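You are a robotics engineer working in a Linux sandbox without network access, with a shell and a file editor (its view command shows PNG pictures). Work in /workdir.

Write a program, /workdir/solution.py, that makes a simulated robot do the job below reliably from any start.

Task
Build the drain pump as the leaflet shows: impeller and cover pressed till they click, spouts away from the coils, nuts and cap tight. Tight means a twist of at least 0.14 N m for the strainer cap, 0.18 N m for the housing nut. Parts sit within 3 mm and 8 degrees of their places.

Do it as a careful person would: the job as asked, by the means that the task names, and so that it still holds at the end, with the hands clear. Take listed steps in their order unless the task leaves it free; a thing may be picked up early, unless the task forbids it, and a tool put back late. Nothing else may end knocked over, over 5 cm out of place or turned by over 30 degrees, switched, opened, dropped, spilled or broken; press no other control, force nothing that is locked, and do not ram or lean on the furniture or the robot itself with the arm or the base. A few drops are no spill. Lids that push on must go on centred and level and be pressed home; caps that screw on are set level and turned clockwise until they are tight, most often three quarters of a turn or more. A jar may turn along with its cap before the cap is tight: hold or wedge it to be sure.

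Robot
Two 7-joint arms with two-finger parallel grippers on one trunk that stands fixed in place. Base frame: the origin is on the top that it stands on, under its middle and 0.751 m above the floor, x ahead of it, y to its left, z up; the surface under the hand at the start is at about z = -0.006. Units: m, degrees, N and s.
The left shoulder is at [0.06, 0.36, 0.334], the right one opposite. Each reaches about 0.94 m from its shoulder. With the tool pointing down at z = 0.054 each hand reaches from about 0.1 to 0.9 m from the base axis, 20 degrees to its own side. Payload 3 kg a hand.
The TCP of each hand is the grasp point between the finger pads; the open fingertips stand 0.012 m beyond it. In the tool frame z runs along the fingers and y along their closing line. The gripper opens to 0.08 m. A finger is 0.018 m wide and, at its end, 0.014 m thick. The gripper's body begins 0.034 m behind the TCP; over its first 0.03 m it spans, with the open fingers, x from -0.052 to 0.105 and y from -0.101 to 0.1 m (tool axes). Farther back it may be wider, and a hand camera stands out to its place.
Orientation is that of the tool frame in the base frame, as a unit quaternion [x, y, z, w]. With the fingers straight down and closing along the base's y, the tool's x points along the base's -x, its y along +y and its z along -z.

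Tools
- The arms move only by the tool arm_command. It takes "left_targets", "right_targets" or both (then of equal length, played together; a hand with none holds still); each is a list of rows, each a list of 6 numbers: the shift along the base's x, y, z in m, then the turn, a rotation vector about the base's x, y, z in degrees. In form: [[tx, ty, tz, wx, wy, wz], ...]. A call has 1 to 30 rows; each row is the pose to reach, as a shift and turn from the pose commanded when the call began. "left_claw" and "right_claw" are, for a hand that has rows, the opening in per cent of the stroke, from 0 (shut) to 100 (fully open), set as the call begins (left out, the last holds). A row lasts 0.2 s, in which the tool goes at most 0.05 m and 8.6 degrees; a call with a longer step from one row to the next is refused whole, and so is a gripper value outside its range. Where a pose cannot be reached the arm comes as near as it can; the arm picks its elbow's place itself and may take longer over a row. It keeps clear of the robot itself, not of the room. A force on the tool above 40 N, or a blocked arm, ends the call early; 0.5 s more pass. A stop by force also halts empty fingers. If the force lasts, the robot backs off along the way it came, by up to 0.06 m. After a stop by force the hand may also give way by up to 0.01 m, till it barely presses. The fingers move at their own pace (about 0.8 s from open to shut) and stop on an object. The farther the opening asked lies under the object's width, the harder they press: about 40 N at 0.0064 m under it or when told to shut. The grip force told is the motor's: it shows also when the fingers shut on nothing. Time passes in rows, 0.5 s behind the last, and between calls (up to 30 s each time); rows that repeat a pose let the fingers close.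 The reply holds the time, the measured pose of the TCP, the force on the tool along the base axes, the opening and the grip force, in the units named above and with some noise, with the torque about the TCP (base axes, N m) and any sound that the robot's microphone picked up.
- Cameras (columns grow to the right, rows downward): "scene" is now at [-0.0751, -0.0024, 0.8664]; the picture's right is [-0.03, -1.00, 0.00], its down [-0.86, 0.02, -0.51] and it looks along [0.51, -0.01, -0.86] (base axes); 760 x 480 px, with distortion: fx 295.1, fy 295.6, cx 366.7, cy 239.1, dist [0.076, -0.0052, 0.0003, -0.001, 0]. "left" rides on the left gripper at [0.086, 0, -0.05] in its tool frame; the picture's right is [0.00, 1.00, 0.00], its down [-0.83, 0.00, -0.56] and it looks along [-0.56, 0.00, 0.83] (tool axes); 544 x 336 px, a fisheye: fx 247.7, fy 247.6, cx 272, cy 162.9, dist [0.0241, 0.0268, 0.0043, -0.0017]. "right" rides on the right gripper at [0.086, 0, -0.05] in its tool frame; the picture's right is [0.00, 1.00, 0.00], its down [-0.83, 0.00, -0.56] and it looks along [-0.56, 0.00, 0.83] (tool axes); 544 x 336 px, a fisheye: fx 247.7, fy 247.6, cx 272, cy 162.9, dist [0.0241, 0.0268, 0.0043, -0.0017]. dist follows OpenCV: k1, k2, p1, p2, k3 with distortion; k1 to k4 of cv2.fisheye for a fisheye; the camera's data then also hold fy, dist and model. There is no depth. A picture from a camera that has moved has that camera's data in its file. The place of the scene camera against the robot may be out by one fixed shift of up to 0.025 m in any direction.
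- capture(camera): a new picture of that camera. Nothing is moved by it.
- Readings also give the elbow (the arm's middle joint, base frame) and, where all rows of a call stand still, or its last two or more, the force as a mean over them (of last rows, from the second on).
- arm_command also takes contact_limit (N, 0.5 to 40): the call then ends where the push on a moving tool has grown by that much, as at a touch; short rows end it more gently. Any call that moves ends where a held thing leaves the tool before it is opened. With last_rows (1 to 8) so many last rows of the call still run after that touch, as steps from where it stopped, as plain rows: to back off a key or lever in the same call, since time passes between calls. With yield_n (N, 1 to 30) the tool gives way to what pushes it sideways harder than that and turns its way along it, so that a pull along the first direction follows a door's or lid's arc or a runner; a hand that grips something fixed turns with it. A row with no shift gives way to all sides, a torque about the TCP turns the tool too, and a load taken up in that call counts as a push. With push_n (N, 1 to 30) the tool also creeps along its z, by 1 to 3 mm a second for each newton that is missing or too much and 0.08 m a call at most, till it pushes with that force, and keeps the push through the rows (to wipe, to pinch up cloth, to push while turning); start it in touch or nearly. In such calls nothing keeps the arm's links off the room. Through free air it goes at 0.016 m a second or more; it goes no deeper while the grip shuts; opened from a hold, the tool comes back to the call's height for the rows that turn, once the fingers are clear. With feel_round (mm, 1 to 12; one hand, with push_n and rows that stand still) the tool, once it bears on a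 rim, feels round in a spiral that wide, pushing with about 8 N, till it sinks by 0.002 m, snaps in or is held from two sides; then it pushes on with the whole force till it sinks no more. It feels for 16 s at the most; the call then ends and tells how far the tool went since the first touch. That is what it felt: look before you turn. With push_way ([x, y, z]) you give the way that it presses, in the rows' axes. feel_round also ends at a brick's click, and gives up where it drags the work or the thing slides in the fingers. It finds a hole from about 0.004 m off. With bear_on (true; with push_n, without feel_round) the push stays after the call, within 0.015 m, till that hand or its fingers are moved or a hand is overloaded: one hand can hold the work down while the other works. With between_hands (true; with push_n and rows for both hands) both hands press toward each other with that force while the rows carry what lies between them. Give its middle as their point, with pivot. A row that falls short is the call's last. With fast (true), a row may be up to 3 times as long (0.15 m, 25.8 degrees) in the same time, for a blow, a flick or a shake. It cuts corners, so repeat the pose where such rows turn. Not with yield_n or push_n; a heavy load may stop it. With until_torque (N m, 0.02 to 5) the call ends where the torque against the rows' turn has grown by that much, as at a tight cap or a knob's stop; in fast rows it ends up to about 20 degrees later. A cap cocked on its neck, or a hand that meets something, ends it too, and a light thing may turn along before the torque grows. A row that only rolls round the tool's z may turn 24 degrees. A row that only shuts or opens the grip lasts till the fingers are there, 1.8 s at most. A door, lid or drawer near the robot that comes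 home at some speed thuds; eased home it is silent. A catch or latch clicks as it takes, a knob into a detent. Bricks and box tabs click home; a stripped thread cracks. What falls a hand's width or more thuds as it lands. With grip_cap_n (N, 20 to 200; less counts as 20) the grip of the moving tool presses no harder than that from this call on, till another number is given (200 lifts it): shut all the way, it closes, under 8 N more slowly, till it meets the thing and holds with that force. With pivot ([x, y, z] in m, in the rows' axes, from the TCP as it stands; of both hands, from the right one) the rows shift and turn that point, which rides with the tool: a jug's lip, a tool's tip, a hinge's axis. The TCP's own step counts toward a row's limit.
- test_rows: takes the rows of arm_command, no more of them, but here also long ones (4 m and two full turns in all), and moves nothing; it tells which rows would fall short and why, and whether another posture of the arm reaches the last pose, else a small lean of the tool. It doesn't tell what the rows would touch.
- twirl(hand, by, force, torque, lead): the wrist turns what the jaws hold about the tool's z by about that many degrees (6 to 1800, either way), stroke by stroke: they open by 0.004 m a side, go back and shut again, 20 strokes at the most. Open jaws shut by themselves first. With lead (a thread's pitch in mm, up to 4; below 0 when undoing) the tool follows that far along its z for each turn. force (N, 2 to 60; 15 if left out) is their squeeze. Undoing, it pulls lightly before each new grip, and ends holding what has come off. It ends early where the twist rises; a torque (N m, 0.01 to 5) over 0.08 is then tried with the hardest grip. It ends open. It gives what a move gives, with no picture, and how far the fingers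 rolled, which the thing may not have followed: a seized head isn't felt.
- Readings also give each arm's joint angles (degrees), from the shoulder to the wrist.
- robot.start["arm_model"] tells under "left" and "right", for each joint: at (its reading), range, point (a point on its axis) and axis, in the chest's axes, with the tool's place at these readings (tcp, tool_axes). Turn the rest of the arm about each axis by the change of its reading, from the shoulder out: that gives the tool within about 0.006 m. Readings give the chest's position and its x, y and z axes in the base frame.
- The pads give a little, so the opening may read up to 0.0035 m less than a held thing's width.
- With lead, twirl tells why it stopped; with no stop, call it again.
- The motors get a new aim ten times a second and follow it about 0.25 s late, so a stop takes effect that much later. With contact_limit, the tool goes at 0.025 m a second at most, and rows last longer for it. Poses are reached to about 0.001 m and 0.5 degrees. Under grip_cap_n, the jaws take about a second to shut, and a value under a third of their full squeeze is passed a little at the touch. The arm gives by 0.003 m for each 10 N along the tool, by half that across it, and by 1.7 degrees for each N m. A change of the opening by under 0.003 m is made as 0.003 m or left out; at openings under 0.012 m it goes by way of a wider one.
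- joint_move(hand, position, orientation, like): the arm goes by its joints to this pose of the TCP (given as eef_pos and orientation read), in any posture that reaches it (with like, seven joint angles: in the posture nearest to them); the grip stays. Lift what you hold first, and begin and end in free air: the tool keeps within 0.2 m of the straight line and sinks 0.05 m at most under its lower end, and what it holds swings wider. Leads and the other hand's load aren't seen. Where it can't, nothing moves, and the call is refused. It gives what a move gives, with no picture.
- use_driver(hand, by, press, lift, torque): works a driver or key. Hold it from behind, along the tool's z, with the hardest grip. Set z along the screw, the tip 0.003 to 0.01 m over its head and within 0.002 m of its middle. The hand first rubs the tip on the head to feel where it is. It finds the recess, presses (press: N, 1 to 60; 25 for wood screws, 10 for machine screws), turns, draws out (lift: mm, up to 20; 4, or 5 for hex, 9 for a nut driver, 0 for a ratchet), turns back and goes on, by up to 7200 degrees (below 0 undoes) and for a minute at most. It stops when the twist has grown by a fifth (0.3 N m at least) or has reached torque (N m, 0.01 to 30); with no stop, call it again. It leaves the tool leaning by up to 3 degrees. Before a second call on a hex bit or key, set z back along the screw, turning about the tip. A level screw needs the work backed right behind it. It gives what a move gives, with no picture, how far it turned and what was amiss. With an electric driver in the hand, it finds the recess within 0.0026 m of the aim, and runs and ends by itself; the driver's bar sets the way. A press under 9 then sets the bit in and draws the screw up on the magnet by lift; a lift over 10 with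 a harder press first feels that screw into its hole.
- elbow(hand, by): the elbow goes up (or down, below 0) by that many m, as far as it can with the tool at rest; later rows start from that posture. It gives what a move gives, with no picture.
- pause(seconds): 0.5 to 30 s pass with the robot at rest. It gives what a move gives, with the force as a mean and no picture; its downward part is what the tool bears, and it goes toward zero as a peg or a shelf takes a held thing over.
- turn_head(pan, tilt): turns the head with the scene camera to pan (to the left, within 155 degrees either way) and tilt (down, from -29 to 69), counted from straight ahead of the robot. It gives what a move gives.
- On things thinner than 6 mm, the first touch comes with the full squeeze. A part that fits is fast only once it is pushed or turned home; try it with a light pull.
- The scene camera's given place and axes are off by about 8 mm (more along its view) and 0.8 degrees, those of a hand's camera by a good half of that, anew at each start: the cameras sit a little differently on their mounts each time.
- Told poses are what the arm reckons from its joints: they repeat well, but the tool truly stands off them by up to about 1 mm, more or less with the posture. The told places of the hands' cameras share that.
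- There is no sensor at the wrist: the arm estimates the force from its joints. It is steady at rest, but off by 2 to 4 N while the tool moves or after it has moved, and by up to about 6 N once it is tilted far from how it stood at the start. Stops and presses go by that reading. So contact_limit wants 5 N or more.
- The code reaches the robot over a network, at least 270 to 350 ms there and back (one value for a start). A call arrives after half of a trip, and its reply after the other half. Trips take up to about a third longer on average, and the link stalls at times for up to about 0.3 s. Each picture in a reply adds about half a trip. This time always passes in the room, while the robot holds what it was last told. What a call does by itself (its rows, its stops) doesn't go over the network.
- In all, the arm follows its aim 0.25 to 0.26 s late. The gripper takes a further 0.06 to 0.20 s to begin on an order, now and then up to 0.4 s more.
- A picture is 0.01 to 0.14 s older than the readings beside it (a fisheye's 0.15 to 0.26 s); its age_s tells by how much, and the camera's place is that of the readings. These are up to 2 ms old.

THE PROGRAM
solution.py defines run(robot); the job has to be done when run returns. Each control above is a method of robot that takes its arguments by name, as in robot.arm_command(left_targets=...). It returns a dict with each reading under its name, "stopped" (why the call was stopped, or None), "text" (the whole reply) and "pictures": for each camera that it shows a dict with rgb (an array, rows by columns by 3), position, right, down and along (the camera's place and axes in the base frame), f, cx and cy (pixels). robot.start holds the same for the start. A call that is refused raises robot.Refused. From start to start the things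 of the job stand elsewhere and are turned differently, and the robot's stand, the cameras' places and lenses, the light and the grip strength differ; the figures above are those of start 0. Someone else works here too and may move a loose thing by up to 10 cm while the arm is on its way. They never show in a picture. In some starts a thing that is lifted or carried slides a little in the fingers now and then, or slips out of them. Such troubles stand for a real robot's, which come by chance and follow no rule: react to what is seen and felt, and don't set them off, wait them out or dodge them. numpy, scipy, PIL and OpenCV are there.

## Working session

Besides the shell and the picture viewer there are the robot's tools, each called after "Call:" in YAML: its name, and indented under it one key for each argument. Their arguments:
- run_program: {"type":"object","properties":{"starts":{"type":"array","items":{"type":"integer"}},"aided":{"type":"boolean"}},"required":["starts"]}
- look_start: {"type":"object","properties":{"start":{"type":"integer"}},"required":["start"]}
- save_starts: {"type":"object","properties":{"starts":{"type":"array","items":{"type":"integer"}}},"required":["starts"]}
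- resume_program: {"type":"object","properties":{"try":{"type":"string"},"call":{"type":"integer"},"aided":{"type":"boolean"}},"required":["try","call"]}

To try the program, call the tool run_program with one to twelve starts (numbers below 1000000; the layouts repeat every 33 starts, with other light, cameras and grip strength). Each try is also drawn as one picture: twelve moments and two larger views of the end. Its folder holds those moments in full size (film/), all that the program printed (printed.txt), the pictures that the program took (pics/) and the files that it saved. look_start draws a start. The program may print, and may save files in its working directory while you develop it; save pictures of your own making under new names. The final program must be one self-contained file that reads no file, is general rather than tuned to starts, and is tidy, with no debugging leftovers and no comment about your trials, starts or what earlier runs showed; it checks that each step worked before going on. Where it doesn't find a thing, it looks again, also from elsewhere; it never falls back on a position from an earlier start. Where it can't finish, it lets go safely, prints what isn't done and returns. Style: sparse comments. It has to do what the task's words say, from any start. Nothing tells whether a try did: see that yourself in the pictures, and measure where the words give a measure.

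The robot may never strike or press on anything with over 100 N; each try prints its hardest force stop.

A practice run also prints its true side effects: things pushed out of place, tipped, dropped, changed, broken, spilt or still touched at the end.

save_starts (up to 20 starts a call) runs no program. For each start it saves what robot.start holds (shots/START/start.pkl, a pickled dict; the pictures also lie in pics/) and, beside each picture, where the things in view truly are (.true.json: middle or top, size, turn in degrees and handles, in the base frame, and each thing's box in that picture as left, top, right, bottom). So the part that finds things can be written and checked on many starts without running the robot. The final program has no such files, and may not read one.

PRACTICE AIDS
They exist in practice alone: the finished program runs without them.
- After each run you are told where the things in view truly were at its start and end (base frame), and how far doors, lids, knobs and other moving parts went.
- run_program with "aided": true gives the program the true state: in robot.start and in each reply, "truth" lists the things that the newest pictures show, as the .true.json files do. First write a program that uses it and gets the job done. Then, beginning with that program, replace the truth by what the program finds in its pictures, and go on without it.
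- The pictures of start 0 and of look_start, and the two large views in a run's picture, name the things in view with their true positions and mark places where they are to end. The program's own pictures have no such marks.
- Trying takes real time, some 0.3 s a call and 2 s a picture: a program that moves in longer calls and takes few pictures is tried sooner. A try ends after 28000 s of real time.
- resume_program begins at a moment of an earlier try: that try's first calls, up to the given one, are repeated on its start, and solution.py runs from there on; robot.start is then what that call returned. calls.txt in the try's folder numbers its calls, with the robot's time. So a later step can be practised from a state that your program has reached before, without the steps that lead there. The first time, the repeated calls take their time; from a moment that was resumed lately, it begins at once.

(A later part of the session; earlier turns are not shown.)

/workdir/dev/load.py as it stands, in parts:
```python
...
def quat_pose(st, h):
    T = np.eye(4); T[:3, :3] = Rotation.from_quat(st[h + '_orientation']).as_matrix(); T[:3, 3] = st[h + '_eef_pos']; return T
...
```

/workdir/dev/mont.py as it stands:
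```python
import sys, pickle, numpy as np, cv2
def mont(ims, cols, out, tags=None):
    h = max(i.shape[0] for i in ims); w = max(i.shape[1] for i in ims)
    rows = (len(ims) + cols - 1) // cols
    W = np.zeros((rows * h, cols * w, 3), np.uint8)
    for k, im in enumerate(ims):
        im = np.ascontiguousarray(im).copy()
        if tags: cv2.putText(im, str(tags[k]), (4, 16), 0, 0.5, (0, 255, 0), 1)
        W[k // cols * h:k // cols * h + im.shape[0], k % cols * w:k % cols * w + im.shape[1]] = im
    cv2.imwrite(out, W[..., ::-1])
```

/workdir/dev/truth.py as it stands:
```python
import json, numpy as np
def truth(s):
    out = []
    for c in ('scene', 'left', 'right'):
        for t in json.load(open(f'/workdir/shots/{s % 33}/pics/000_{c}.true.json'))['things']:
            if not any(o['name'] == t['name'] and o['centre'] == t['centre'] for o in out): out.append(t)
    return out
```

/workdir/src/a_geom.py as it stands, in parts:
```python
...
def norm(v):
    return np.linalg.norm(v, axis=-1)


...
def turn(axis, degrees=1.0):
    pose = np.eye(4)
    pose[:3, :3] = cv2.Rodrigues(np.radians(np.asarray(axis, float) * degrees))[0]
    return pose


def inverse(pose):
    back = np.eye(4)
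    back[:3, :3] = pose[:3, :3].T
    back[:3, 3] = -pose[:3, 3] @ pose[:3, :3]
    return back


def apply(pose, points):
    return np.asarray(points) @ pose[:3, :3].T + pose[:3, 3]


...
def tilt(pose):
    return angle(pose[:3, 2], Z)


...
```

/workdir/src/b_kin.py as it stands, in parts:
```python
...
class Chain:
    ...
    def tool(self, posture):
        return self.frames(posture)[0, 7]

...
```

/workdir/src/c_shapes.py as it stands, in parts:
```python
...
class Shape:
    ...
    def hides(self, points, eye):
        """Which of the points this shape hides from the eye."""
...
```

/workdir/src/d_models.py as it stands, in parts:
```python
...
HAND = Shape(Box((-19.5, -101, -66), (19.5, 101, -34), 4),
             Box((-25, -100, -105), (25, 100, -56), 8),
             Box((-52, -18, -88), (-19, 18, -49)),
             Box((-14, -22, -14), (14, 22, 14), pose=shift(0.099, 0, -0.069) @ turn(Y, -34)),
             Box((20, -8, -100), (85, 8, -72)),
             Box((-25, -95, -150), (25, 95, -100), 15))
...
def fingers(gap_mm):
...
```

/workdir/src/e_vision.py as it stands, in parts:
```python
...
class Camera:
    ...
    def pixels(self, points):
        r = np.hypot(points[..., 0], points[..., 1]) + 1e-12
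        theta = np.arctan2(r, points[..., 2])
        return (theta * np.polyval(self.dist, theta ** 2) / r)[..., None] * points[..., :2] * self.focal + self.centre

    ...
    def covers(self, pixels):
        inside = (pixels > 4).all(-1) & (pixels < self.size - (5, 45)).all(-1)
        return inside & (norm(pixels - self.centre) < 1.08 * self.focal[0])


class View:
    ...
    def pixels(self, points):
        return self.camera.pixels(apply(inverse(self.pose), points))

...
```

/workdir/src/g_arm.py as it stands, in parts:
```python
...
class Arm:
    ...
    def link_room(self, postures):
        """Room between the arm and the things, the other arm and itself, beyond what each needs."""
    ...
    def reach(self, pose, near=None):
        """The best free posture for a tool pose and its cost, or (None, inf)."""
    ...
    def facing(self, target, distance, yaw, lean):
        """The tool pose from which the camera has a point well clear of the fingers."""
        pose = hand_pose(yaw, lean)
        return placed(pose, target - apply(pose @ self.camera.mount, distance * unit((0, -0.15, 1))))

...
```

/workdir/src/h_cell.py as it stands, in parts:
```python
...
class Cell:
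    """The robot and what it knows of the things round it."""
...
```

```bash
cd /workdir && cat dev/mlib.py dev/m3.py dev/load.py dev/showpics.py
```

```text
# ---- dev only
import pickle, time, types
SH = {'pump motor': MOTOR, 'magnet rotor': ROTOR, 'brass bearing': BEARING, 'red pump seal': SEAL, 'pump housing': HOUSING, 'blue strainer': STRAINER, 'white impeller': IMPELLER, 'strainer cap': CAP, 'housing nut': NUT, 'yellow terminal cover': COVER, 'pump leaflet': LEAFLET, 'rotor board': ROTOR_BOARD, 'housing board': HOUSING_BOARD}
def true_pose(t):
    n = t['name']; T = shift(*t['centre']) @ turn(Z, t['yaw'] + (90 if 'board' in n or 'leaf' in n else 0)) @ shift(z=-t['size'][2] / 2)
    return T @ shift(y={'pump motor': .0125, 'pump housing': -.017}.get(n, 0))
np.set_printoptions(precision=2, suppress=True, linewidth=170)
class Dev:
    def __init__(s, robot, ckpt=None):
        s.robot = robot; s.n = 0; s.pics = []
        if ckpt:
            d = pickle.load(open(ckpt, 'rb')); now = dict(robot.start); s.n = d['n']
            fake = types.SimpleNamespace(start=d['start']); s.start = d['start']
            s.c = Cell(fake); s.c.robot = robot; s.c.readings.update(d['readings']); s.c.table = d['table']
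            s.c.things = [Thing(n, SH[n.rstrip('12')], p) for n, p in d['things']]
            for a, m in zip(s.c.arms, d['mounts']): a.camera.mount = m
            s.v = d['v']
        else:
            s.start = robot.start; s.c = Cell(robot); s.v = {}
            for t in robot.start['truth']:
                n = t['name']
                if any(o.name.rstrip('12') == n and norm(o.pose[:3, 3] - true_pose(t)[:3, 3]) < .003 for o in s.c.things): continue
                if 'nut' in n: n += str(1 + sum('nut' in o.name for o in s.c.things))
                s.c.things.append(Thing(n, SH[t['name']], true_pose(t)))
        s.t = {t.name.split()[-1] if 'board' not in t.name else t.name: t for t in s.c.things}
        if not ckpt: s.c.table = s.t['motor'].pose[2, 3]
        s.L, s.R = s.c.arms
        raw = s.c.call
        def call(control, **a):
            s.n += 1
            r = raw(control, **a)
            if control == 'capture':
                s.pics.append((s.n, a['camera'], r['pictures'][a['camera']], {k: v for k, v in s.c.readings.items() if k not in ('pictures', 'arm_model')}))
            return r
        s.c.call = call
    def ckpt(s, name):
        rd = {k: v for k, v in s.c.readings.items() if k != 'pictures'}
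        pickle.dump(dict(n=s.n, start=dict(s.start), readings=rd, table=s.c.table, things=[(t.name, t.pose) for t in s.c.things], mounts=[a.camera.mount for a in s.c.arms], v=s.v), open(name + '.pkl', 'wb'))
        pickle.dump(s.pics, open('pics.pkl', 'wb'))
        print('CKPT', name, 'call', s.n, 'time', s.c.readings['time'])
    def go(s, arm, pose):
        q, c = arm.reach(pose)
        if q is None: raise Trouble('unreachable')
        arm.travel(q)
    def say(s, arm, r, tag, ref=None):
        extra = [l for l in r['text'].splitlines() if not l.startswith(('time', 'left_', 'right_', 'chest', 'head')) and 'joints allow' not in l]; extra = [l.split('; the commanded')[0].replace('the force on the tool changed by as much as was asked', 'touch') for l in extra]
        p = arm.pose if ref is None else inverse(ref) @ arm.pose
        print(f'[{s.n}] {tag}: p', p[:3, 3] / MM, 'yaw %.1f tilt %.1f' % (heading(-p[:3, 0]), 180 - tilt(p)), 'F', arm.reading('wrist_force'), 'T', arm.reading('ft_torque'), 'gap %.1f' % (arm.gap / MM), 'g', arm.reading('gripper_force'), extra)
    def tr(s, name):
        r = s.c.call('capture', camera='scene'); M = inverse(s.t['motor'].pose)
        for t in r.get('truth', []):
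            if any(n in t['name'] for n in name.split()) and 'board' not in t['name']: print('   true', t['name'], apply(M, t['centre']) / MM, 'yaw', round(wrap(t['yaw'] + heading(M[:3, 0]))), 'tilt', t.get('tilt'))
    def trl(s, name):
        M = inverse(s.t['motor'].pose)
        for t in s.c.readings.get('truth', []):
            if norm(apply(M, t['centre'])[:2]) < .1 and any(n in t['name'] for n in name.split()) and 'board' not in t['name']: print('   true', t['name'], apply(M, t['centre']) / MM, 'yaw', round(wrap(t['yaw'] + heading(M[:3, 0]))), 'tilt', t.get('tilt'))
    def views(s, arm, target, dist, yl):
        out = []; b = heading(target - arm.chain.shoulder); sg = 1 if arm.side == 'left' else -1
        for yaw, lean in yl:
            P = arm.facing(target, dist, b + sg * yaw, lean)
            if arm.hand_room(P, arm.gap)[0] < .015: print('no room', yaw, lean); continue
            try: s.go(arm, P)
            except Trouble as e: print('view', yaw, lean, e); continue
            out.append(arm.look())
        return out
    def calibrate(s, arm):
        m = s.t['motor']; cam = arm.camera; T0, M0 = m.pose, cam.mount
        V = s.views(arm, apply(m.pose, (0, -.01, .04)), .21, ((30, 0), (0, 30), (-45, -10), (-90, 30), (-90, -15), (-135, 10), (-180, 25)))
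        def scenery(x):
            cam.mount = stepped(M0, x[:6] * POSE_UNITS)
            return [(v, MOTOR, stepped(T0, x[6:] * POSE_UNITS), [(fingers(round(v.gap / MM)), v.tool)]) for v in V]
        x, S, C = adjust(scenery, [6, 6, 6, .5, .5, .5, 5, 5, 5, .1, .1, 3], (3, 2, 2, 1.5, 1, 1, 1), 14)
        print('cal', arm.side, x, 'sd', np.sqrt(np.diag(C)), [round(support([q]), 2) for q in S])
        s.v['motor_' + arm.side] = stepped(T0, x[6:] * POSE_UNITS)
    def park(s, arm):
        sg = 1 if arm.side == 'left' else -1
        arm.travel(np.array([-100, -25, 0, 150, 0, 55, 0.]))
    def locate(s, arm, name):
        t = s.t[name]; T0 = t.pose
        V = s.views(arm, apply(t.pose, t.shape.middle), .15 + t.shape.reach * .6, ((0, 0), (-50, 25), (-80, -5)))
        x, S, C = adjust(lambda x: [(v, t.shape, stepped(T0, x * POSE_UNITS), [(fingers(round(v.gap / MM)), v.tool)]) for v in V], [5, 5, 5, 8, 8, 5], (3, 2, 2, 1.5, 1, 1, 1), 6)
        print('locate', name, x, [round(support([q]), 2) for q in S]); t.pose = stepped(T0, x * POSE_UNITS)
    def best(s, arm, poses, gap, ignore=(), need=.001):
        out = []
        for k, P in enumerate(poses):
            if arm.hand_room(P, gap, None, ignore)[0] < need: continue
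            q, c = arm.reach(P)
            if q is not None: out.append((c, k))
        return poses[min(out)[1]]
    def pick(s, arm, name, tip, width, yaws=range(0, 360, 15), close=0, up=.06, lean=0, **opt):
        t = s.t[name]; gap = min(.08, (width + 16) * MM)
        P = s.best(arm, [t.pose @ shift(z=tip * MM) @ hand_pose(y, lean) @ shift(z=-.0115) for y in yaws], gap, [t])
        arm.grip(gap, grip_cap_n=200); s.go(arm, P @ shift(z=-.05)); r = arm.glide(P, .01); s.say(arm, r, 'at ' + name, t.pose)
        r = arm.grip(close * MM, **opt); s.say(arm, r, 'gripped', t.pose)
        arm.load = (t.shape, inverse(arm.pose) @ t.pose); t.pose = None
        r = arm.glide(shift(z=up) @ arm.pose); s.say(arm, r, 'lifted')
    def inhand(s, arm, doubt=(2, .5, 2, .7, 4, .7)):
        v = arm.look(); sh, H = arm.load
        x, S, C = adjust(lambda x: [(v, sh, v.tool @ stepped(H, x * POSE_UNITS), [(fingers(round(v.gap / MM)), v.tool)])], doubt, (3, 2, 2, 1.5, 1, 1, 1), 6)
        H2 = stepped(H, x * POSE_UNITS); print('inhand', x, 'sd', np.sqrt(np.diag(C)), round(support(S), 2), H2[:3, 3] / MM); return H2
    def over(s, arm, goal, yaws=range(0, 360, 15), up=.05):
        sh, H = arm.load
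        P = s.best(arm, [goal @ turn(Z, y) @ inverse(H) for y in yaws], arm.gap, need=-1)
        s.go(arm, shift(z=up) @ P); return P
    def put(d, a, name, z, up, width, yaws=range(0, 360, 15), deeper=4, at=np.eye(4), keep=False, limit=6):
        M = d.v['motor_' + a.side]; sh, H = a.load; H[1, 3] = 0
        P = d.over(a, M @ at @ shift(z=z * MM), yaws, up * MM); d.inhand(a); d.trl(name.rstrip('12'))
        r = a.glide(shift(z=-deeper * MM) @ P, .004, contact_limit=limit); d.say(a, r, 'down', M); print('   part', (inverse(M) @ a.pose @ H)[:3, 3] / MM)
        a.look(); d.trl(name.rstrip('12'))
        d.t[name].pose = a.pose @ H; a.load = None
        if keep: return
        r = a.grip(min(.08, (width + 10) * MM)); d.say(a, r, 'open', M)
        r = a.glide(shift(z=.05) @ a.pose); a.look(); d.trl(name.rstrip('12'))
    def stage(d, a, name, xy, width, yaws=range(0, 360, 15)):
        sh, H = a.load
        P = d.over(a, shift(*xy, d.c.table), yaws, up=.04); r = a.glide(shift(z=-.002) @ P, .004, contact_limit=6); d.say(a, r, 'staged'); d.t[name].pose = a.pose @ H; a.load = None
        a.grip(min(.08, (width + 14) * MM)); a.glide(a.pose @ shift(z=-.05))
    def remotor(s, arm, V=None):
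        T0 = s.v['motor_' + arm.side]
        V = V or s.views(arm, apply(T0, (0, 0, .07)), .24, ((0, 10), (-70, 10)))
        def scenery(x):
            T = stepped(T0, x * POSE_UNITS); Hs = T @ shift(z=.06)
            return [(v, MOTOR, T, [(HOUSING, Hs), (fingers(round(v.gap / MM)), v.tool)]) for v in V]
        x, S, C = adjust(scenery, [5, 5, .1, .01, .01, 5], (3, 3, 2, 2, 1.5, 1, 1, 1), 10)
        print('remotor', x, round(support(S), 2)); T = stepped(T0, x * POSE_UNITS)
        s.v['motor_' + arm.side] = s.t['motor'].pose = T; s.t['housing'].pose = T @ shift(z=.06); return T
watchdog(1500)
def run(robot):
    d = Dev(robot, '/workdir/dev/c9.pkl'); a = d.L
    a.grip(.034); a.glide(shift(z=.09) @ a.pose); d.park(a); a = d.R
    d.pick(a, 'cap', 12, 57, lean=15); a.load = (CAP, d.inhand(a)); d.stage(a, 'cap', (.46, -.13), 57); d.park(a); a = d.L
    M = d.remotor(a); d.locate(a, 'cap')
    d.pick(a, 'strainer', 38, 12, up=.08); a.load = (STRAINER, d.inhand(a)); d.put(a, 'strainer', 90, 58, 12)
    d.pick(a, 'cap', 12, 57, up=.08); a.load = (CAP, d.inhand(a)); H = a.load[1]; d.put(a, 'cap', 110, 48, 57, keep=True)
    d.ckpt('c11'); total = 0; P = a.pose
    for k in range(16):
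        P0 = a.pose
        r = a.rows([[0, 0, 0, 0, 0, -10 * i] for i in range(10)], 0, until_torque=.5); total -= difference(P0, a.pose)[5]
        d.say(a, r, 'turn %d' % total, M); a.look(); d.trl('cap motor')
        if r['stopped']: break
        mt = [t for t in d.c.readings['truth'] if 'housing' in t['name'] and 'pump' in t['name']]
        if mt and abs(wrap(mt[0]['yaw'] - heading(M[:3, 0]))) > 5: break
        s = difference(a.pose, P)
        r = a.rows([s * i / 4 for i in range(5)], .068)
    d.ckpt('c12')
    for k in range(6):
        r = a.rows([[0, 0, 0, 0, 0, -3]] * 3); d.say(a, r, 'more', M)
        if k % 2: a.look(); d.trl('cap motor')
import glob, pickle, sys, time
sys.path.insert(0, '/workdir/dev')
for _f in sorted(glob.glob('/workdir/src/*.py')): exec(compile(open(_f).read(), _f, 'exec'))
from mont import mont
from truth import truth
np.set_printoptions(precision=4, suppress=True, linewidth=170)
def quat_pose(st, h):
    T = np.eye(4); T[:3, :3] = Rotation.from_quat(st[h + '_orientation']).as_matrix(); T[:3, 3] = st[h + '_eef_pos']; return T
def cam_pose(p):
    T = np.eye(4); T[:3, :3] = Rotation.from_matrix(np.c_[p['right'], p['down'], p['along']]).as_matrix(); T[:3, 3] = p['position']; return T
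def told_mount(h):
    return placed(turn([-26.84, -26.79, 87.0] if h == 'left' else [-26.78, -26.80, 87.02]), np.array([85.7, -0.4, -51.85] if h == 'left' else [85.65, 1.05, -51.8]) * MM)
def views31():
    S = pickle.load(open('/workdir/runs/004_start31/shots.pkl', 'rb'))
    cams = {h: Camera(S[0], told_mount(h)) for h in ('left', 'right')}
    for h, x in (('left', [9.10,-1.71,-5.08,-0.305,-0.412,-0.186]), ('right', [-2.13,3.95,6.2,-0.105,-0.11,-0.347])):
        cams[h].mount = stepped(cams[h].told, np.array(x) * [MM, MM, MM, 1, 1, 1])
    return S, cams, [View(cams[s['cam']], s, s['state'][s['cam'] + '_finger_gap']) for s in S]
def ortho(v, pose, xr, yr, z, s=4, grid=10, gam=.6):
    gx, gy = np.meshgrid(np.arange(xr[0] * s, xr[1] * s) / s, np.arange(yr[1] * s, yr[0] * s, -1) / s)
    P = apply(pose, np.stack([gx, gy, 0 * gx + z], -1) * MM)
    im = (255 * (sample(v.image, v.pixels(P)) / 255) ** gam).astype(np.uint8)
    for x in range(-200, 200, grid):
        for y in range(-200, 200, grid):
            cv2.circle(im, (int((x - xr[0]) * s), int((yr[1] - y) * s)), 1 + (x % 50 == 0 and y % 50 == 0), (0, 255, 0) if x and y else (255, 0, 0), -1)
    return im
def overlay(v, items, size=400, pad=1.25, gam=.7, dots=True):
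    sh, T = items[0]
    c = v.pixels(apply(T, sh.middle)); r = abs(v.pixels(apply(T, sh.points)) - c).max() * pad + 2; k = size / 2 / r
    M = np.array([[k, 0, size / 2 - k * c[0]], [0, k, size / 2 - k * c[1]]])
    im = (255 * (np.clip(cv2.warpAffine(v.image, M, (size, size), flags=cv2.INTER_CUBIC), 0, 255) / 255) ** gam).astype(np.uint8)
    for sh, T in items if dots else []:
        rows, ol = sh.edges(apply(inverse(T), v.pose[:3, 3]))
        for p, o in zip((v.pixels(apply(T, rows[:, 0])) - c) * k + size / 2, ol):
            cv2.circle(im, tuple(np.round(p * 4).astype(int)), 4, (0, 255, 0) if o else (255, 0, 255), -1, cv2.LINE_AA, 2)
    return im[::-1, ::-1]
import sys, pickle; sys.path.insert(0, '/workdir/dev')
from mont import mont
P = pickle.load(open(sys.argv[1] + '/pics.pkl', 'rb'))
ids = [int(x) for x in sys.argv[2:]] or range(len(P))
print([p[0] for p in P])
mont([P[i][2]['rgb'][::-1, ::-1][:, 72:472] for i in ids], 3, '/workdir/v/a.png', [P[i][0] for i in ids])
```

View /workdir/start0/pics/000_scene.png

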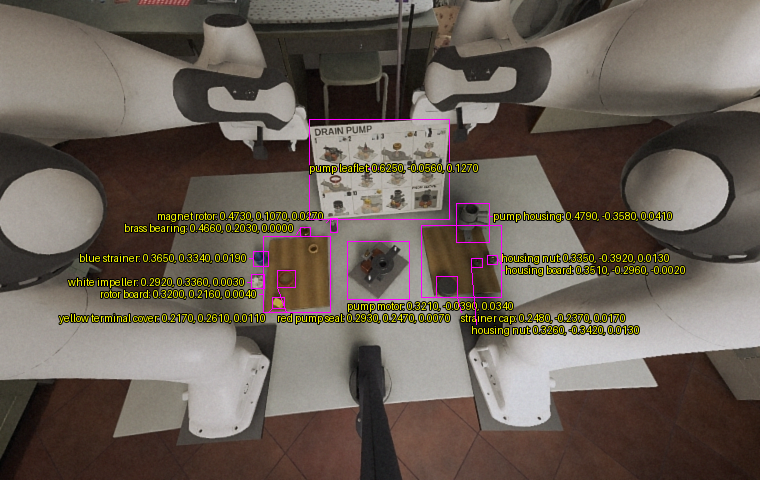

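```bash
cd /workdir && ls runs runs/025_start24* shots/24 shots/24/pics; cat dev/truth.py dev/mont.py; cat runs/025*/printed.txt | cut -c1-220 | head -70
```

```text
runs:
003_start0
004_start31
005_start17
006_start24
007_start24
008_start24
009_start24
010_start24
011_start24
012_start24
013_start24
014_start24
015_start24
016_start24
017_start24
018_start24
019_start24
020_start24
021_start24
022_start24
023_start24
024_start24
025_start24

runs/025_start24:
c11.pkl
c12.pkl
calls.txt
film
film.png
pics
pics.pkl
printed.txt
solution.py

shots/24:
pics
start.pkl

shots/24/pics:
000_left.json
000_left.png
000_left.true.json
000_right.json
000_right.png
000_right.true.json
000_scene.json
000_scene.png
000_scene.true.json
import json, numpy as np
def truth(s):
    out = []
    for c in ('scene', 'left', 'right'):
        for t in json.load(open(f'/workdir/shots/{s % 33}/pics/000_{c}.true.json'))['things']:
            if not any(o['name'] == t['name'] and o['centre'] == t['centre'] for o in out): out.append(t)
    return out
import sys, pickle, numpy as np, cv2
def mont(ims, cols, out, tags=None):
    h = max(i.shape[0] for i in ims); w = max(i.shape[1] for i in ims)
    rows = (len(ims) + cols - 1) // cols
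    W = np.zeros((rows * h, cols * w, 3), np.uint8)
    for k, im in enumerate(ims):
        im = np.ascontiguousarray(im).copy()
        if tags: cv2.putText(im, str(tags[k]), (4, 16), 0, 0.5, (0, 255, 0), 1)
        W[k // cols * h:k // cols * h + im.shape[0], k % cols * w:k % cols * w + im.shape[1]] = im
    cv2.imwrite(out, W[..., ::-1])
[358] at cap: p [ 1.39  2.81 22.15] yaw 75.0 tilt 15.4 F [-0.5 -2.1  1.3] T [ 0.23 -0.01  0.09] gap 73.1 g 0.0 []
[359] gripped: p [ 1.49  2.8  22.25] yaw 75.0 tilt 15.3 F [-0.6 -2.4  1.4] T [0.26 0.02 0.06] gap 55.6 g 30.4 []
[360] lifted: p [ 352.3 -412.2   86.7] yaw -13.1 tilt 14.6 F [-0.8 -1.2 -1.3] T [0.1  0.04 0.07] gap 55.6 g 29.9 []
inhand [-1.   -0.49 -0.48 -0.26 -1.2  -0.07] sd [0.27 0.13 0.42 0.42 0.4  0.68] 0.67 [-3.89  0.27 21.8 ]
[363] staged: p [ 461.8 -129.8   19.1] yaw 14.9 tilt 16.5 F [-0.8 -1.9  1. ] T [ 0.26 -0.13  0.12] gap 55.6 g 29.6 ['stopped in row 11 (right hand): touch']
remotor [ 2.17  4.12 -0.03 -0.   -0.    0.64] 0.61
locate cap [-0.31 -0.36 -1.54 -0.82  0.64  0.01] [0.8, 0.77, 0.8]
[382] at strainer: p [ 0.29  0.3  48.9 ] yaw 30.1 tilt 0.2 F [ 0.  -1.3  0.3] T [0.   0.24 0.19] gap 28.0 g 0.0 []
[383] gripped: p [ 0.19  0.33 49.1 ] yaw 30.1 tilt 0.2 F [ 0.  -1.4  0.5] T [-0.01  0.23  0.19] gap 10.9 g 29.5 []
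[384] lifted: p [352.6 -23.  134.5] yaw -131.8 tilt 0.2 F [-0.9 -1.1 -1. ] T [-0.11  0.13 -0.08] gap 10.9 g 30.0 []
inhand [-1.47 -0.02 -0.17  0.05 -0.86  0.  ] sd [0.25 0.13 0.33 0.31 0.51 0.7 ] 0.74 [-1.31 -0.12 48.93]
inhand [ 0.46 -0.1   0.21 -0.09  1.36 -0.  ] sd [0.26 0.14 0.35 0.31 0.53 0.7 ] 0.69 [-0.85 -0.1  49.14]
   true blue strainer [ -1.04   0.01 173.33] yaw -44 tilt 1
[389] down: p [ -0.53   0.34 187.13] yaw -14.6 tilt 1.1 F [-0.1 -2.2  0.1] T [0.09 0.16 0.05] gap 10.9 g 29.8 ['stopped in row 5 (left hand): touch']
   part [ -0.14   0.41 138.18]
   true blue strainer [ -1.65   0.77 163.32] yaw -44 tilt 2
[391] open: p [ -0.51   0.48 187.03] yaw -14.6 tilt 0.9 F [-0.2 -2.1 -0.5] T [-0.06  0.06  0.03] gap 22.0 g 0.1 []
   true blue strainer [  6.49  -2.98 156.34] yaw -46 tilt 19
[396] at cap: p [-0.36 -0.54 23.64] yaw -60.1 tilt 0.2 F [ 0.  -0.6 -0.1] T [0.03 0.23 0.05] gap 73.1 g 0.0 []
[397] gripped: p [-0.45  0.9  23.67] yaw -60.3 tilt 0.3 F [-0.2 -2.1  0.1] T [0.13 0.2  0.09] gap 56.3 g 30.0 []
[398] lifted: p [ 459.2 -130.1   98.9] yaw -120.3 tilt 0.9 F [-0.4 -1.2 -0.6] T [-0.01  0.28 -0.19] gap 56.3 g 29.7 []
inhand [ 0.95  0.33 -2.67 -0.06 -2.57 -0.  ] sd [0.22 0.14 0.3  0.42 0.5  0.7 ] 0.66 [-0.18  0.33 21.  ]
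inhand [-0.31  0.25  0.14  0.29 -1.46  0.02] sd [0.2  0.12 0.3  0.33 0.41 0.7 ] 0.69 [-0.48  0.25 21.14]
   true strainer cap [  0.37  -0.15 171.33] yaw 45 tilt 3
[403] down: p [  0.75  -0.14 160.83] yaw -15.4 tilt 2.8 F [-0.8  0.2  0.4] T [-0.24  0.16  0.03] gap 56.3 g 29.7 ['stopped in row 6 (left hand): touch']
   part [ -0.1    0.01 139.85]
   true strainer cap [  0.4   -0.18 153.33] yaw 45 tilt 1
CKPT c11 call 404 time 698.2
[405] turn 89: p [  1.03  -0.17 161.43] yaw -105.1 tilt 2.9 F [ 0.4 -1.9  0.2] T [0.02 0.17 0.08] gap 56.3 g 29.7 []
   true pump motor [ -0.01 -12.44  40.35] yaw 0 tilt 0
   true strainer cap [  1.18   0.44 154.33] yaw -45 tilt 1
[408] turn 180: p [  0.44   0.25 160.53] yaw -105.5 tilt 3.1 F [-0.7 -0.9  0.5] T [-0.13  0.05  0.  ] gap 56.3 g 29.9 []
   true pump motor [ -0.01 -12.44  40.35] yaw 0 tilt 0
   true strainer cap [ -0.37  -0.82 147.33] yaw -106 tilt 0
[411] turn 270: p [  0.64  -0.48 160.73] yaw -105.2 tilt 2.7 F [-0.8  0.  -0.3] T [-0.14  0.35  0.05] gap 56.0 g 30.0 []
   true pump motor [ -0.01 -12.44  40.35] yaw 0 tilt 0
   true strainer cap [  1.2    0.42 145.33] yaw 164 tilt 0
[414] turn 360: p [  0.91  -0.01 160.83] yaw -105.3 tilt 2.8 F [-0.7 -0.4 -0.9] T [-0.23  0.21  0.09] gap 56.0 g 30.3 []
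   true pump motor [ -0.01 -12.44  40.35] yaw 0 tilt 0
   true strainer cap [  0.42  -0.2  145.33] yaw 74 tilt 0
[417] turn 451: p [  1.09  -0.25 161.03] yaw -105.7 tilt 2.8 F [-0.9 -1.7 -1.1] T [ 0.08  0.2  -0.15] gap 56.0 g 29.5 []
   true pump motor [ -0.01 -12.44  40.35] yaw 0 tilt 0
   true strainer cap [  1.2    0.42 144.33] yaw -16 tilt 0
[420] turn 541: p [  0.62   0.02 160.93] yaw -105.2 tilt 3.1 F [ 0.4 -0.4 -0.8] T [-0.01  0.26  0.1 ] gap 56.0 g 30.1 []
   true pump motor [ -0.01 -12.44  40.35] yaw 0 tilt 0
   true strainer cap [  0.42  -0.21 143.33] yaw -106 tilt 0
[423] turn 632: p [  0.7   -0.56 160.53] yaw -105.4 tilt 2.8 F [-0.5 -1.3  0.6] T [-0.1   0.23  0.12] gap 56.0 g 30.0 []
   true pump motor [ -0.01 -12.44  40.35] yaw 0 tilt 0
   true strainer cap [  0.42  -0.21 143.33] yaw 164 tilt 0
[426] turn 722: p [  0.67   0.44 161.13] yaw -105.4 tilt 2.9 F [-0.9 -2.  -1.3] T [-0.02  0.18 -0.04] gap 56.0 g 29.7 []
   true pump motor [ -0.01 -12.44  40.35] yaw 0 tilt 0
   true strainer cap [  0.42  -0.21 142.33] yaw 74 tilt 0
[429] turn 813: p [  0.94  -0.37 160.43] yaw -104.9 tilt 2.6 F [-0.7 -1.4 -1.3] T [-0.05  0.13  0.2 ] gap 56.0 g 29.7 []
   true pump motor [ -0.01 -12.44  40.35] yaw 0 tilt 0
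   true strainer cap [  0.42  -0.21 141.33] yaw -16 tilt 0
[432] turn 832: p [  0.31   0.41 161.13] yaw -35.0 tilt 2.9 F [ 0.2 -1.9 -0.8] T [0.03 0.11 0.1 ] gap 54.9 g 27.0 ['stopped in row 4 (left hand): the torque grew by the amount asked']
   true pump motor [ -0.01 -12.44  40.35] yaw 0 tilt 0
   true strainer cap [  1.2    0.42 141.33] yaw -15 tilt 0
CKPT c12 call 433 time 751.5
[434] more: p [  0.25   0.49 161.13] yaw -37.1 tilt 2.8 F [ 0.6 -2.7 -1.1] T [0.14 0.26 0.33] gap 54.9 g 26.9 []
[435] more: p [ -0.     0.8  161.23] yaw -39.3 tilt 2.7 F [ 0.1 -2.3 -1. ] T [0.03 0.29 0.73] gap 55.3 g 27.7 []
   true pump motor [ -0.01 -12.44  40.35] yaw 0 tilt 0
   true strainer cap [  1.2    0.42 141.33] yaw -17 tilt 0
[437] more: p [ -0.07   0.88 161.33] yaw -42.6 tilt 2.6 F [-0.3 -1.6 -0.1] T [-0.08  0.27  0.71] gap 55.6 g 29.4 []
[438] more: p [ -0.02   0.66 161.33] yaw -45.5 tilt 2.7 F [-0.4 -3.6  0.1] T [0.17 0.14 0.61] gap 55.6 g 29.4 []
   true pump motor [ -0.01 -12.44  40.35] yaw 0 tilt 0
   true strainer cap [  1.05  -0.99 141.33] yaw -17 tilt 0
[440] more: p [  0.19   0.57 161.33] yaw -48.9 tilt 2.8 F [-1.6 -2.1 -0.7] T [ 0.18 -0.03  0.48] gap 55.6 g 29.4 []
[441] more: p [  0.06   0.72 161.33] yaw -52.0 tilt 2.8 F [-0.9 -2.6 -0.9] T [0.05 0.06 0.55] gap 55.6 g 28.6 []
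   true pump motor [ -0.01 -12.44  40.35] yaw 0 tilt 0
```

```bash
cd /workdir && cat > /tmp/a.py <<'E'
exec(open('/workdir/dev/load.py').read())
P=[]
for s in range(33):
    st=pickle.load(open(f'shots/{s}/start.pkl','rb')); P.append(np.r_[st['left_eef_pos'],st['right_eef_pos']])
    T=truth(s)
    print(s,[ (t['name'].split()[0][:3],t['yaw']) for t in T if 'board' in t['name'] or 'leaf' in t['name']],[(t['name'].split()[-1],t.get('tilt'),round(t['centre'][2]*1000)) for t in T if t.get('tilt',0)>3], len(T))
print(np.min(P,0),np.max(P,0)); print(st['arm_model']['left']['range'],st['arm_model']['right']['range']); print(T[0])
E
python3 /tmp/a.py
```

```text
0 [('pum', -86.0), ('rot', -87.0), ('hou', -88.0)] [('housing', 6, 41)] 14
1 [('pum', -84.0), ('hou', -102.0), ('rot', -84.0)] [('bearing', 25, 6)] 14
2 [('pum', -87.0), ('rot', -89.0), ('hou', -106.0)] [('rotor', 90, 10), ('seal', 10, 9)] 14
3 [('hou', -86.0), ('pum', -85.0), ('rot', -86.0)] [] 14
4 [('pum', -94.0), ('rot', -100.0), ('hou', -109.0)] [('bearing', 16, 4), ('cover', 90, 3)] 13
5 [('pum', -87.0), ('hou', -88.0), ('rot', -83.0)] [('rotor', 90, 6), ('strainer', 25, 26), ('cap', 9, 15)] 13
6 [('pum', -91.0), ('rot', -94.0), ('hou', -107.0)] [('cap', 13, 19)] 14
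7 [('pum', -84.0), ('rot', -88.0), ('hou', -88.0)] [] 13
8 [('pum', -96.0), ('rot', -94.0)] [('rotor', 90, 9), ('impeller', 14, 12)] 13
9 [('pum', -89.0), ('hou', -73.0), ('rot', -96.0)] [('strainer', 24, 21), ('nut', 90, 4)] 14
10 [('pum', -95.0), ('rot', -93.0), ('hou', -93.0)] [('cap', 10, 19)] 14
11 [('pum', -100.0), ('rot', -100.0), ('hou', -92.0)] [('rotor', 90, 2), ('seal', 16, 3), ('strainer', 20, 21), ('cover', 18, 5)] 14
12 [('pum', -97.0), ('rot', -97.0)] [('rotor', 90, 6), ('cover', 25, 9)] 13
13 [('pum', -86.0), ('rot', -85.0), ('hou', -82.0)] [('strainer', 15, 24), ('nut', 90, 8), ('cover', 22, 9)] 14
14 [('pum', -85.0), ('hou', -68.0), ('rot', -89.0)] [('rotor', 90, 1), ('cap', 15, 12)] 14
15 [('pum', -96.0), ('rot', -95.0)] [('seal', 10, 3)] 13
16 [('pum', -81.0), ('rot', -86.0)] [('impeller', 17, 5)] 13
17 [('rot', -96.0), ('pum', -90.0), ('hou', -94.0)] [('seal', 11, 8), ('impeller', 18, 13), ('cap', 14, 19)] 14
18 [('pum', -89.0), ('rot', -89.0)] [('cover', 90, 6)] 13
19 [('pum', -89.0), ('rot', -86.0), ('hou', -83.0)] [('strainer', 91, 15), ('impeller', 14, 11), ('nut', 90, 10)] 14
20 [('pum', -81.0), ('hou', -81.0)] [('bearing', 25, 12)] 13
21 [('rot', -92.0), ('pum', -91.0), ('hou', -91.0)] [('rotor', 90, 7), ('seal', 12, 7)] 14
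22 [('pum', -86.0), ('hou', -82.0), ('rot', -85.0)] [('rotor', 90, 7), ('housing', 9, 37), ('impeller', 12, 10), ('cap', 11, 16), ('cover', 90, 6)] 14
23 [('pum', -84.0), ('rot', -98.0), ('hou', -87.0)] [('housing', 9, 36)] 14
24 [('pum', -83.0), ('hou', -80.0), ('rot', -88.0)] [('housing', 6, 44)] 14
25 [('pum', -94.0), ('rot', -96.0), ('hou', -97.0)] [('housing', 13, 41), ('cap', 12, 20)] 14
26 [('pum', -91.0), ('rot', -91.0)] [('bearing', 17, 3)] 13
27 [('pum', -91.0), ('rot', -90.0)] [('nut', 90, 12)] 13
28 [('pum', -89.0), ('hou', -88.0), ('rot', -85.0)] [('seal', 11, 6), ('strainer', 24, 26), ('cap', 15, 18)] 13
29 [('rot', -95.0), ('pum', -92.0), ('hou', -92.0)] [('strainer', 22, 27), ('impeller', 19, 13)] 14
30 [('pum', -85.0), ('hou', -76.0), ('rot', -87.0)] [] 14
31 [('pum', -89.0), ('hou', -84.0), ('rot', -89.0)] [('rotor', 90, 10), ('impeller', 12, 13), ('cap', 14, 21)] 14
32 [('rot', -95.0), ('pum', -91.0)] [('seal', 12, 6), ('cap', 10, 15), ('nut', 90, 9)] 13
[ 0.3238 -0.0715  0.2513  0.0681 -0.7797  0.2567] [0.6311 0.5646 0.3625 0.674  0.1036 0.361 ]
[[-164.0, 164.0], [-99.0, 99.0], [-164.0, 164.0], [6.0, 174.0], [-164.0, 164.0], [-33.0, 179.0], [-209.0, 119.0]] [[-164.0, 164.0], [-99.0, 99.0], [-164.0, 164.0], [6.0, 174.0], [-164.0, 164.0], [-33.0, 179.0], [-209.0, 119.0]]
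{'name': 'pump motor', 'centre': [0.267, 0.253, 0.036], 'size': [0.16, 0.125, 0.08], 'yaw': 135.0, 'tilt': 0, 'foot_top_z': [-0.004, 0.076], 'box': [348, 200, 409, 249]}
```

```bash
cd /workdir && cat > /tmp/a.py <<'E'
exec(open('/workdir/dev/load.py').read())
np.set_printoptions(precision=2)
for s in range(33):
    st=pickle.load(open(f'shots/{s}/start.pkl','rb'))
    print(s,np.array(st['left_eef_pos']),np.array(st['right_eef_pos']),np.round(st['left_joint angles']).astype(int),np.round(st['right_joint angles']).astype(int), round(tilt(quat_pose(st,'left'))), round(tilt(quat_pose(st,'right'))))
print(st.keys()); print(st['pictures']['left'].keys())
E
python3 /tmp/a.py
```

```text
0 [0.55 0.24 0.3 ] [ 0.56 -0.22  0.32] [  8  -5   6 130   1  55  14] [ 10  -3   6 124   0  59  16] 180 180
1 [ 0.54 -0.04  0.35] [ 0.35 -0.41  0.36] [ 32  12   9 100  -2  68  41] [ -8 -49  -1 157  -1  72  -9] 180 180
2 [0.51 0.44 0.31] [ 0.48 -0.03  0.35] [-10 -14   0 138   0  56 -10] [ 32  -2   6 119   0  63  38] 180 180
3 [ 0.48 -0.03  0.36] [ 0.35 -0.4   0.31] [ 36   4   6 111   0  66  43] [  4 -49 -12 164 -10  65   1] 180 180
4 [0.5  0.45 0.25] [ 0.52 -0.07  0.29] [-11 -10   0 143   0  47 -11] [ 28   2   4 122   0  55  33] 180 180
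5 [0.61 0.12 0.29] [ 0.53 -0.43  0.33] [ 19  12   6 109  -1  59  25] [ -9 -13   0 133   0  60  -9] 180 180
6 [0.41 0.53 0.36] [0.54 0.1  0.31] [-26 -28  -1 143   0  66 -26] [41 22  4 92 -2 66 45] 180 180
7 [0.52 0.26 0.3 ] [ 0.56 -0.19  0.34] [  8 -12   4 136   1  55  12] [ 13  -4   6 121   0  62  18] 180 180
8 [0.49 0.46 0.31] [ 0.65 -0.14  0.35] [-11 -16  -1 140   0  56 -12] [17 13  5 99 -1 68 22] 180 180
9 [0.45 0.48 0.36] [0.54 0.04 0.27] [-16 -25  -1 141   0  64 -16] [ 34  16   6 106  -2  58  41] 180 180
10 [0.38 0.46 0.31] [0.56 0.07 0.34] [-20 -38   2 157   1  61 -19] [37 18  4 92 -1 70 42] 180 180
11 [0.51 0.44 0.3 ] [ 0.56 -0.04  0.26] [-10 -14   0 138   0  55 -10] [ 27  12   6 113  -2  55  34] 180 180
12 [0.57 0.38 0.28] [ 0.67 -0.12  0.3 ] [ -1  -3  -1 131   0  52  -2] [17 21  5 95 -2 65 22] 180 180
13 [0.59 0.22 0.28] [ 0.59 -0.29  0.35] [  9   3   6 122   0  55  16] [  5  -4   2 120   0  63   7] 180 180
14 [ 0.48 -0.02  0.27] [ 0.35 -0.4   0.31] [ 38   7   4 119   0  54  42] [  4 -48 -12 163 -10  65   0] 180 180
15 [0.46 0.31 0.31] [ 0.55 -0.07  0.35] [  0 -24   6 146   3  58   4] [ 25   3   5 113   0  64  30] 180 180
16 [ 0.55 -0.04  0.26] [ 0.07 -0.78  0.32] [ 38  19   1 104   0  57  39] [-87 -21  -2 143  -1  58 -88] 180 180
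17 [0.41 0.5  0.36] [0.62 0.01 0.3 ] [-21 -31   0 144   0  66 -21] [31 23  4 92 -2 66 35] 180 180
18 [0.43 0.52 0.26] [0.56 0.07 0.32] [-22 -20  -1 152  -1  48 -23] [37 19  4 95 -2 66 42] 180 180
19 [0.36 0.4  0.31] [0.56 0.05 0.28] [  4 -46 -12 162 -10  64   0] [ 36  20   4 100  -2  60  41] 180 180
20 [0.63 0.11 0.35] [ 0.51 -0.41  0.34] [19 13  6 99 -1 68 25] [ -7 -17   0 136   0  61  -7] 180 180
21 [0.37 0.56 0.28] [0.52 0.08 0.26] [-34 -28   1 154   1  54 -34] [ 39  20   5 103  -2  58  45] 180 180
22 [ 0.6  -0.05  0.32] [ 0.36 -0.48  0.35] [40 25 -3 86  1 70 37] [-20 -42  -1 154  -1  67 -21] 180 180
23 [0.49 0.42 0.27] [ 0.52 -0.05  0.35] [ -8 -14   1 144   0  51  -8] [ 28   0   6 116   0  64  34] 180 180
24 [ 0.55 -0.01  0.28] [ 0.36 -0.38  0.27] [ 33  14   4 108  -1  58  38] [ -8 -42   3 166   3  56  -6] 180 180
25 [0.43 0.49 0.34] [0.61 0.09 0.26] [-19 -28   0 145   0  63 -19] [36 32  4 84 -2 64 40] 180 180
26 [ 0.48 -0.07  0.26] [ 0.08 -0.78  0.36] [ 40  13   7 112  -2  55  47] [-87 -23   0 139   0  64 -87] 180 180
27 [ 0.56 -0.05  0.28] [ 0.07 -0.78  0.36] [ 37  20   3 100  -1  60  40] [-89 -24   0 139   0  65 -89] 180 180
28 [0.53 0.42 0.35] [ 0.65 -0.11  0.26] [ -9 -14   1 131   0  63  -8] [ 19  21   5 102  -2  58  24] 180 180
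29 [0.41 0.4  0.26] [ 0.55 -0.02  0.29] [-10 -30   4 160   3  50  -8] [ 30  10   4 113  -1  58  35] 180 180
30 [0.47 0.51 0.33] [0.54 0.01 0.28] [-20 -19   0 139   0  60 -20] [ 32  13   6 109  -2  58  39] 180 180
31 [0.53 0.34 0.27] [ 0.51 -0.15  0.3 ] [  2  -8   0 138   0  50   2] [  8  -6  16 131   2  55  23] 180 180
32 [0.32 0.5  0.32] [0.58 0.01 0.35] [-33 -47   4 160   4  66 -32] [31 16  5 95 -1 70 36] 180 180
dict_keys(['stopped', 'text', 'time', 'left_eef_pos', 'left_orientation', 'left_wrist_force', 'left_ft_torque', 'left_finger_gap', 'left_gripper_force', 'left_joint angles', 'left_elbow', 'right_eef_pos', 'right_orientation', 'right_wrist_force', 'right_ft_torque', 'right_finger_gap', 'right_gripper_force', 'right_joint angles', 'right_elbow', 'chest position', 'chest axes', 'head pan, tilt', 'pictures', 'arm_model'])
dict_keys(['position', 'right', 'down', 'along', 'f', 'cx', 'cy', 'fy', 'dist', 'model', 'age_s', 'rgb'])
```

```bash
cd /workdir && df -h . | tail -1; du -sh runs; ls runs/025_start24/pics | head -8; cat runs/025_start24/pics/$(ls runs/025_start24/pics | grep json | head -1); echo; head -5 runs/025_start24/calls.txt | cut -c1-250; tail -3 runs/025_start24/calls.txt | cut -c1-250; cat dev/m1.py
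```

```text
/dev/vda        252G  1.9G   80G   3% /
371M	runs
407_left.json
407_left.png
419_right.json
419_right.png
430_left.json
430_left.png
432_left.json
432_left.png
{"position": [0.273, -0.2184, 0.1457], "right": [-0.7121, 0.7021, -0.009], "down": [0.5751, 0.5906, 0.5661], "along": [0.4028, 0.3979, -0.8243], "f": 247.7, "cx": 272.0, "cy": 162.9, "fy": 247.6, "dist": [0.0241, 0.0268, 0.0043, -0.0017], "model": "fisheye", "age_s": 0.194}
1 2.0 s joint_move
2 3.8 s joint_move
3 4.1 s capture
4 7.1 s joint_move
5 7.4 s capture
440 759.9 s arm_command
441 761.3 s arm_command
442 761.6 s capture
def run(robot):
    d = Dev(robot)
    t0 = time.time()
    d.park(d.R); d.calibrate(d.L)
    for n in ('rotor', 'bearing', 'impeller', 'seal', 'strainer', 'cover'): d.locate(d.L, n)
    d.park(d.L); d.calibrate(d.R)
    for n in ('housing', 'cap', 'nut1', 'nut2'): d.locate(d.R, n)
    d.park(d.R)
    d.ckpt('c1'); print(time.time() - t0)
```

```bash
cd /workdir && cat > /tmp/a.py <<'E'
exec(open('/workdir/dev/load.py').read())
import types
st=pickle.load(open(f'shots/0/start.pkl','rb'))
c=Cell(types.SimpleNamespace(start=st))
SURVEY = [(0.27, 90, 25), (0.28, 50, 25), (0.29, 10, 25), (0.52, 20, 5), (0.52, -15, 5), (0.52, -45, 5), (0.29, -25, 25), (0.29, -60, 25)]
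V=[]
for a in c.arms:
    sg=np.sign(a.chain.shoulder[1])
    o=a.other; q=np.array([-90,-25,0,150,0,55,0.]); c.readings[o.side+'_joint angles']=q; c.readings[o.side+'_eef_pos']=o.chain.tool(q)[:3,3]
    for R,b,l in SURVEY:
        t=np.r_[a.chain.shoulder[:2],0]+turn(Z,sg*b)[:3,0]*R
        P=a.facing(t,.38/np.cos(np.radians(25-l)),sg*b,l); q,cost=a.reach(P)
        print(a.side,P[:3,3],None if q is None else q.round(),cost, None if q is None else a.link_room(q))
        V.append((a,P))
im=np.zeros((170,300),np.uint8)
g=np.stack(np.meshgrid(np.arange(170)*-.005+.75,np.arange(300)*-.005+.75,[0.01],indexing='ij'),-1).reshape(-1,3)
def count(g):
    n=np.zeros(len(g),int)
    for a,P in V:
        C=P@a.camera.mount
        n+=a.camera.covers(a.camera.pixels(apply(inverse(C),g)))&~fingers(80).hides(apply(inverse(P),g),a.camera.mount[:3,3])&~HAND.solids[0].__class__.__name__.startswith('x')&(norm(g-C[:3,3])<.52)
    return n
def count(g):
    n=np.zeros(len(g),int)
    for a,P in V:
        C=P@a.camera.mount; px=a.camera.pixels(apply(inverse(C),g))
        n+=a.camera.covers(px)&(px[:,1]<228)&(norm(g-C[:3,3])<.52)
    return n
n=count(g).reshape(170,300); im=cv2.resize(cv2.applyColorMap((n*30).astype(np.uint8),cv2.COLORMAP_JET),None,fx=3,fy=3,interpolation=0)
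pts=np.array([t['centre'] for s in range(33) for t in truth(s) if 'leaf' not in t['name']]); print(np.bincount(count(pts)))
for p in pts: cv2.circle(im,(int((.75-p[1])*600),int((.75-p[0])*600)),2,(255,255,255),-1)
cv2.imwrite('v/a.png',im)
E
python3 /tmp/a.py
```

```text
left [0.0603 0.6811 0.2968] [-90. -22.   0. 144.   0.  83.   0.] 0.7865172280032955 [0.04]
left [0.2731 0.6135 0.2968] [-50. -20.   0. 142.   0.  82.   0.] 0.6500504329013022 [0.04]
left [0.3961 0.419  0.2968] [-10. -18.   0. 141.   0.  82.   0.] 0.5242915819343779 [0.04]
left [0.4905 0.5164 0.3192] [-20. -12.   0. 133.   0.  64.   0.] 0.44329932041717046 [0.04]
left [0.5024 0.2412 0.3192] [ 15. -12.   0. 133.   0.  64.   0.] 0.38713660348282414 [0.04]
left [0.3837 0.036  0.3192] [ 45. -12.   0. 133.   0.  64.   0.] 0.46889052392631536 [0.04]
left [0.3692 0.2156 0.2968] [ 25. -18.   0. 141.   0.  82.   0.] 0.522209830776307 [0.04]
left [0.2305 0.0645 0.2968] [ 60. -18.   0. 141.   0.  82.   0.] 0.6193827512261487 [0.04]
right [ 0.0586 -0.6808  0.2969] [-90. -22.  -1. 144.  -0.  83.   0.] 0.45838393235297503 [0.04]
right [ 0.2716 -0.6144  0.2969] [-50. -20.  -1. 142.  -0.  82.   0.] 0.5397906994061692 [0.04]
right [ 0.3955 -0.4206  0.2969] [-10. -18.  -1. 141.  -0.  82.   0.] 0.6318318331160564 [0.04]
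right [ 0.4896 -0.5179  0.3192] [-19. -12.  -1. 133.  -0.  64.   0.] 0.5733207184005078 [0.04]
right [ 0.5025 -0.243   0.3192] [ 16. -12.  -1. 133.  -0.  64.   0.] 0.6602009497590975 [0.04]
right [ 0.3847 -0.0375  0.3192] [ 46. -12.  -1. 133.  -0.  64.   0.] 0.7420552535132607 [0.04]
right [ 0.3696 -0.2173  0.2969] [ 25. -18.  -1. 141.  -0.  82.   0.] 0.7223212622648012 [0.04]
right [ 0.2318 -0.0656  0.2969] [ 60. -18.  -1. 141.  -0.  82.   0.] 0.8195870945869208 [0.04]
[  0   0   8  43 160  78  60  44  23]
```

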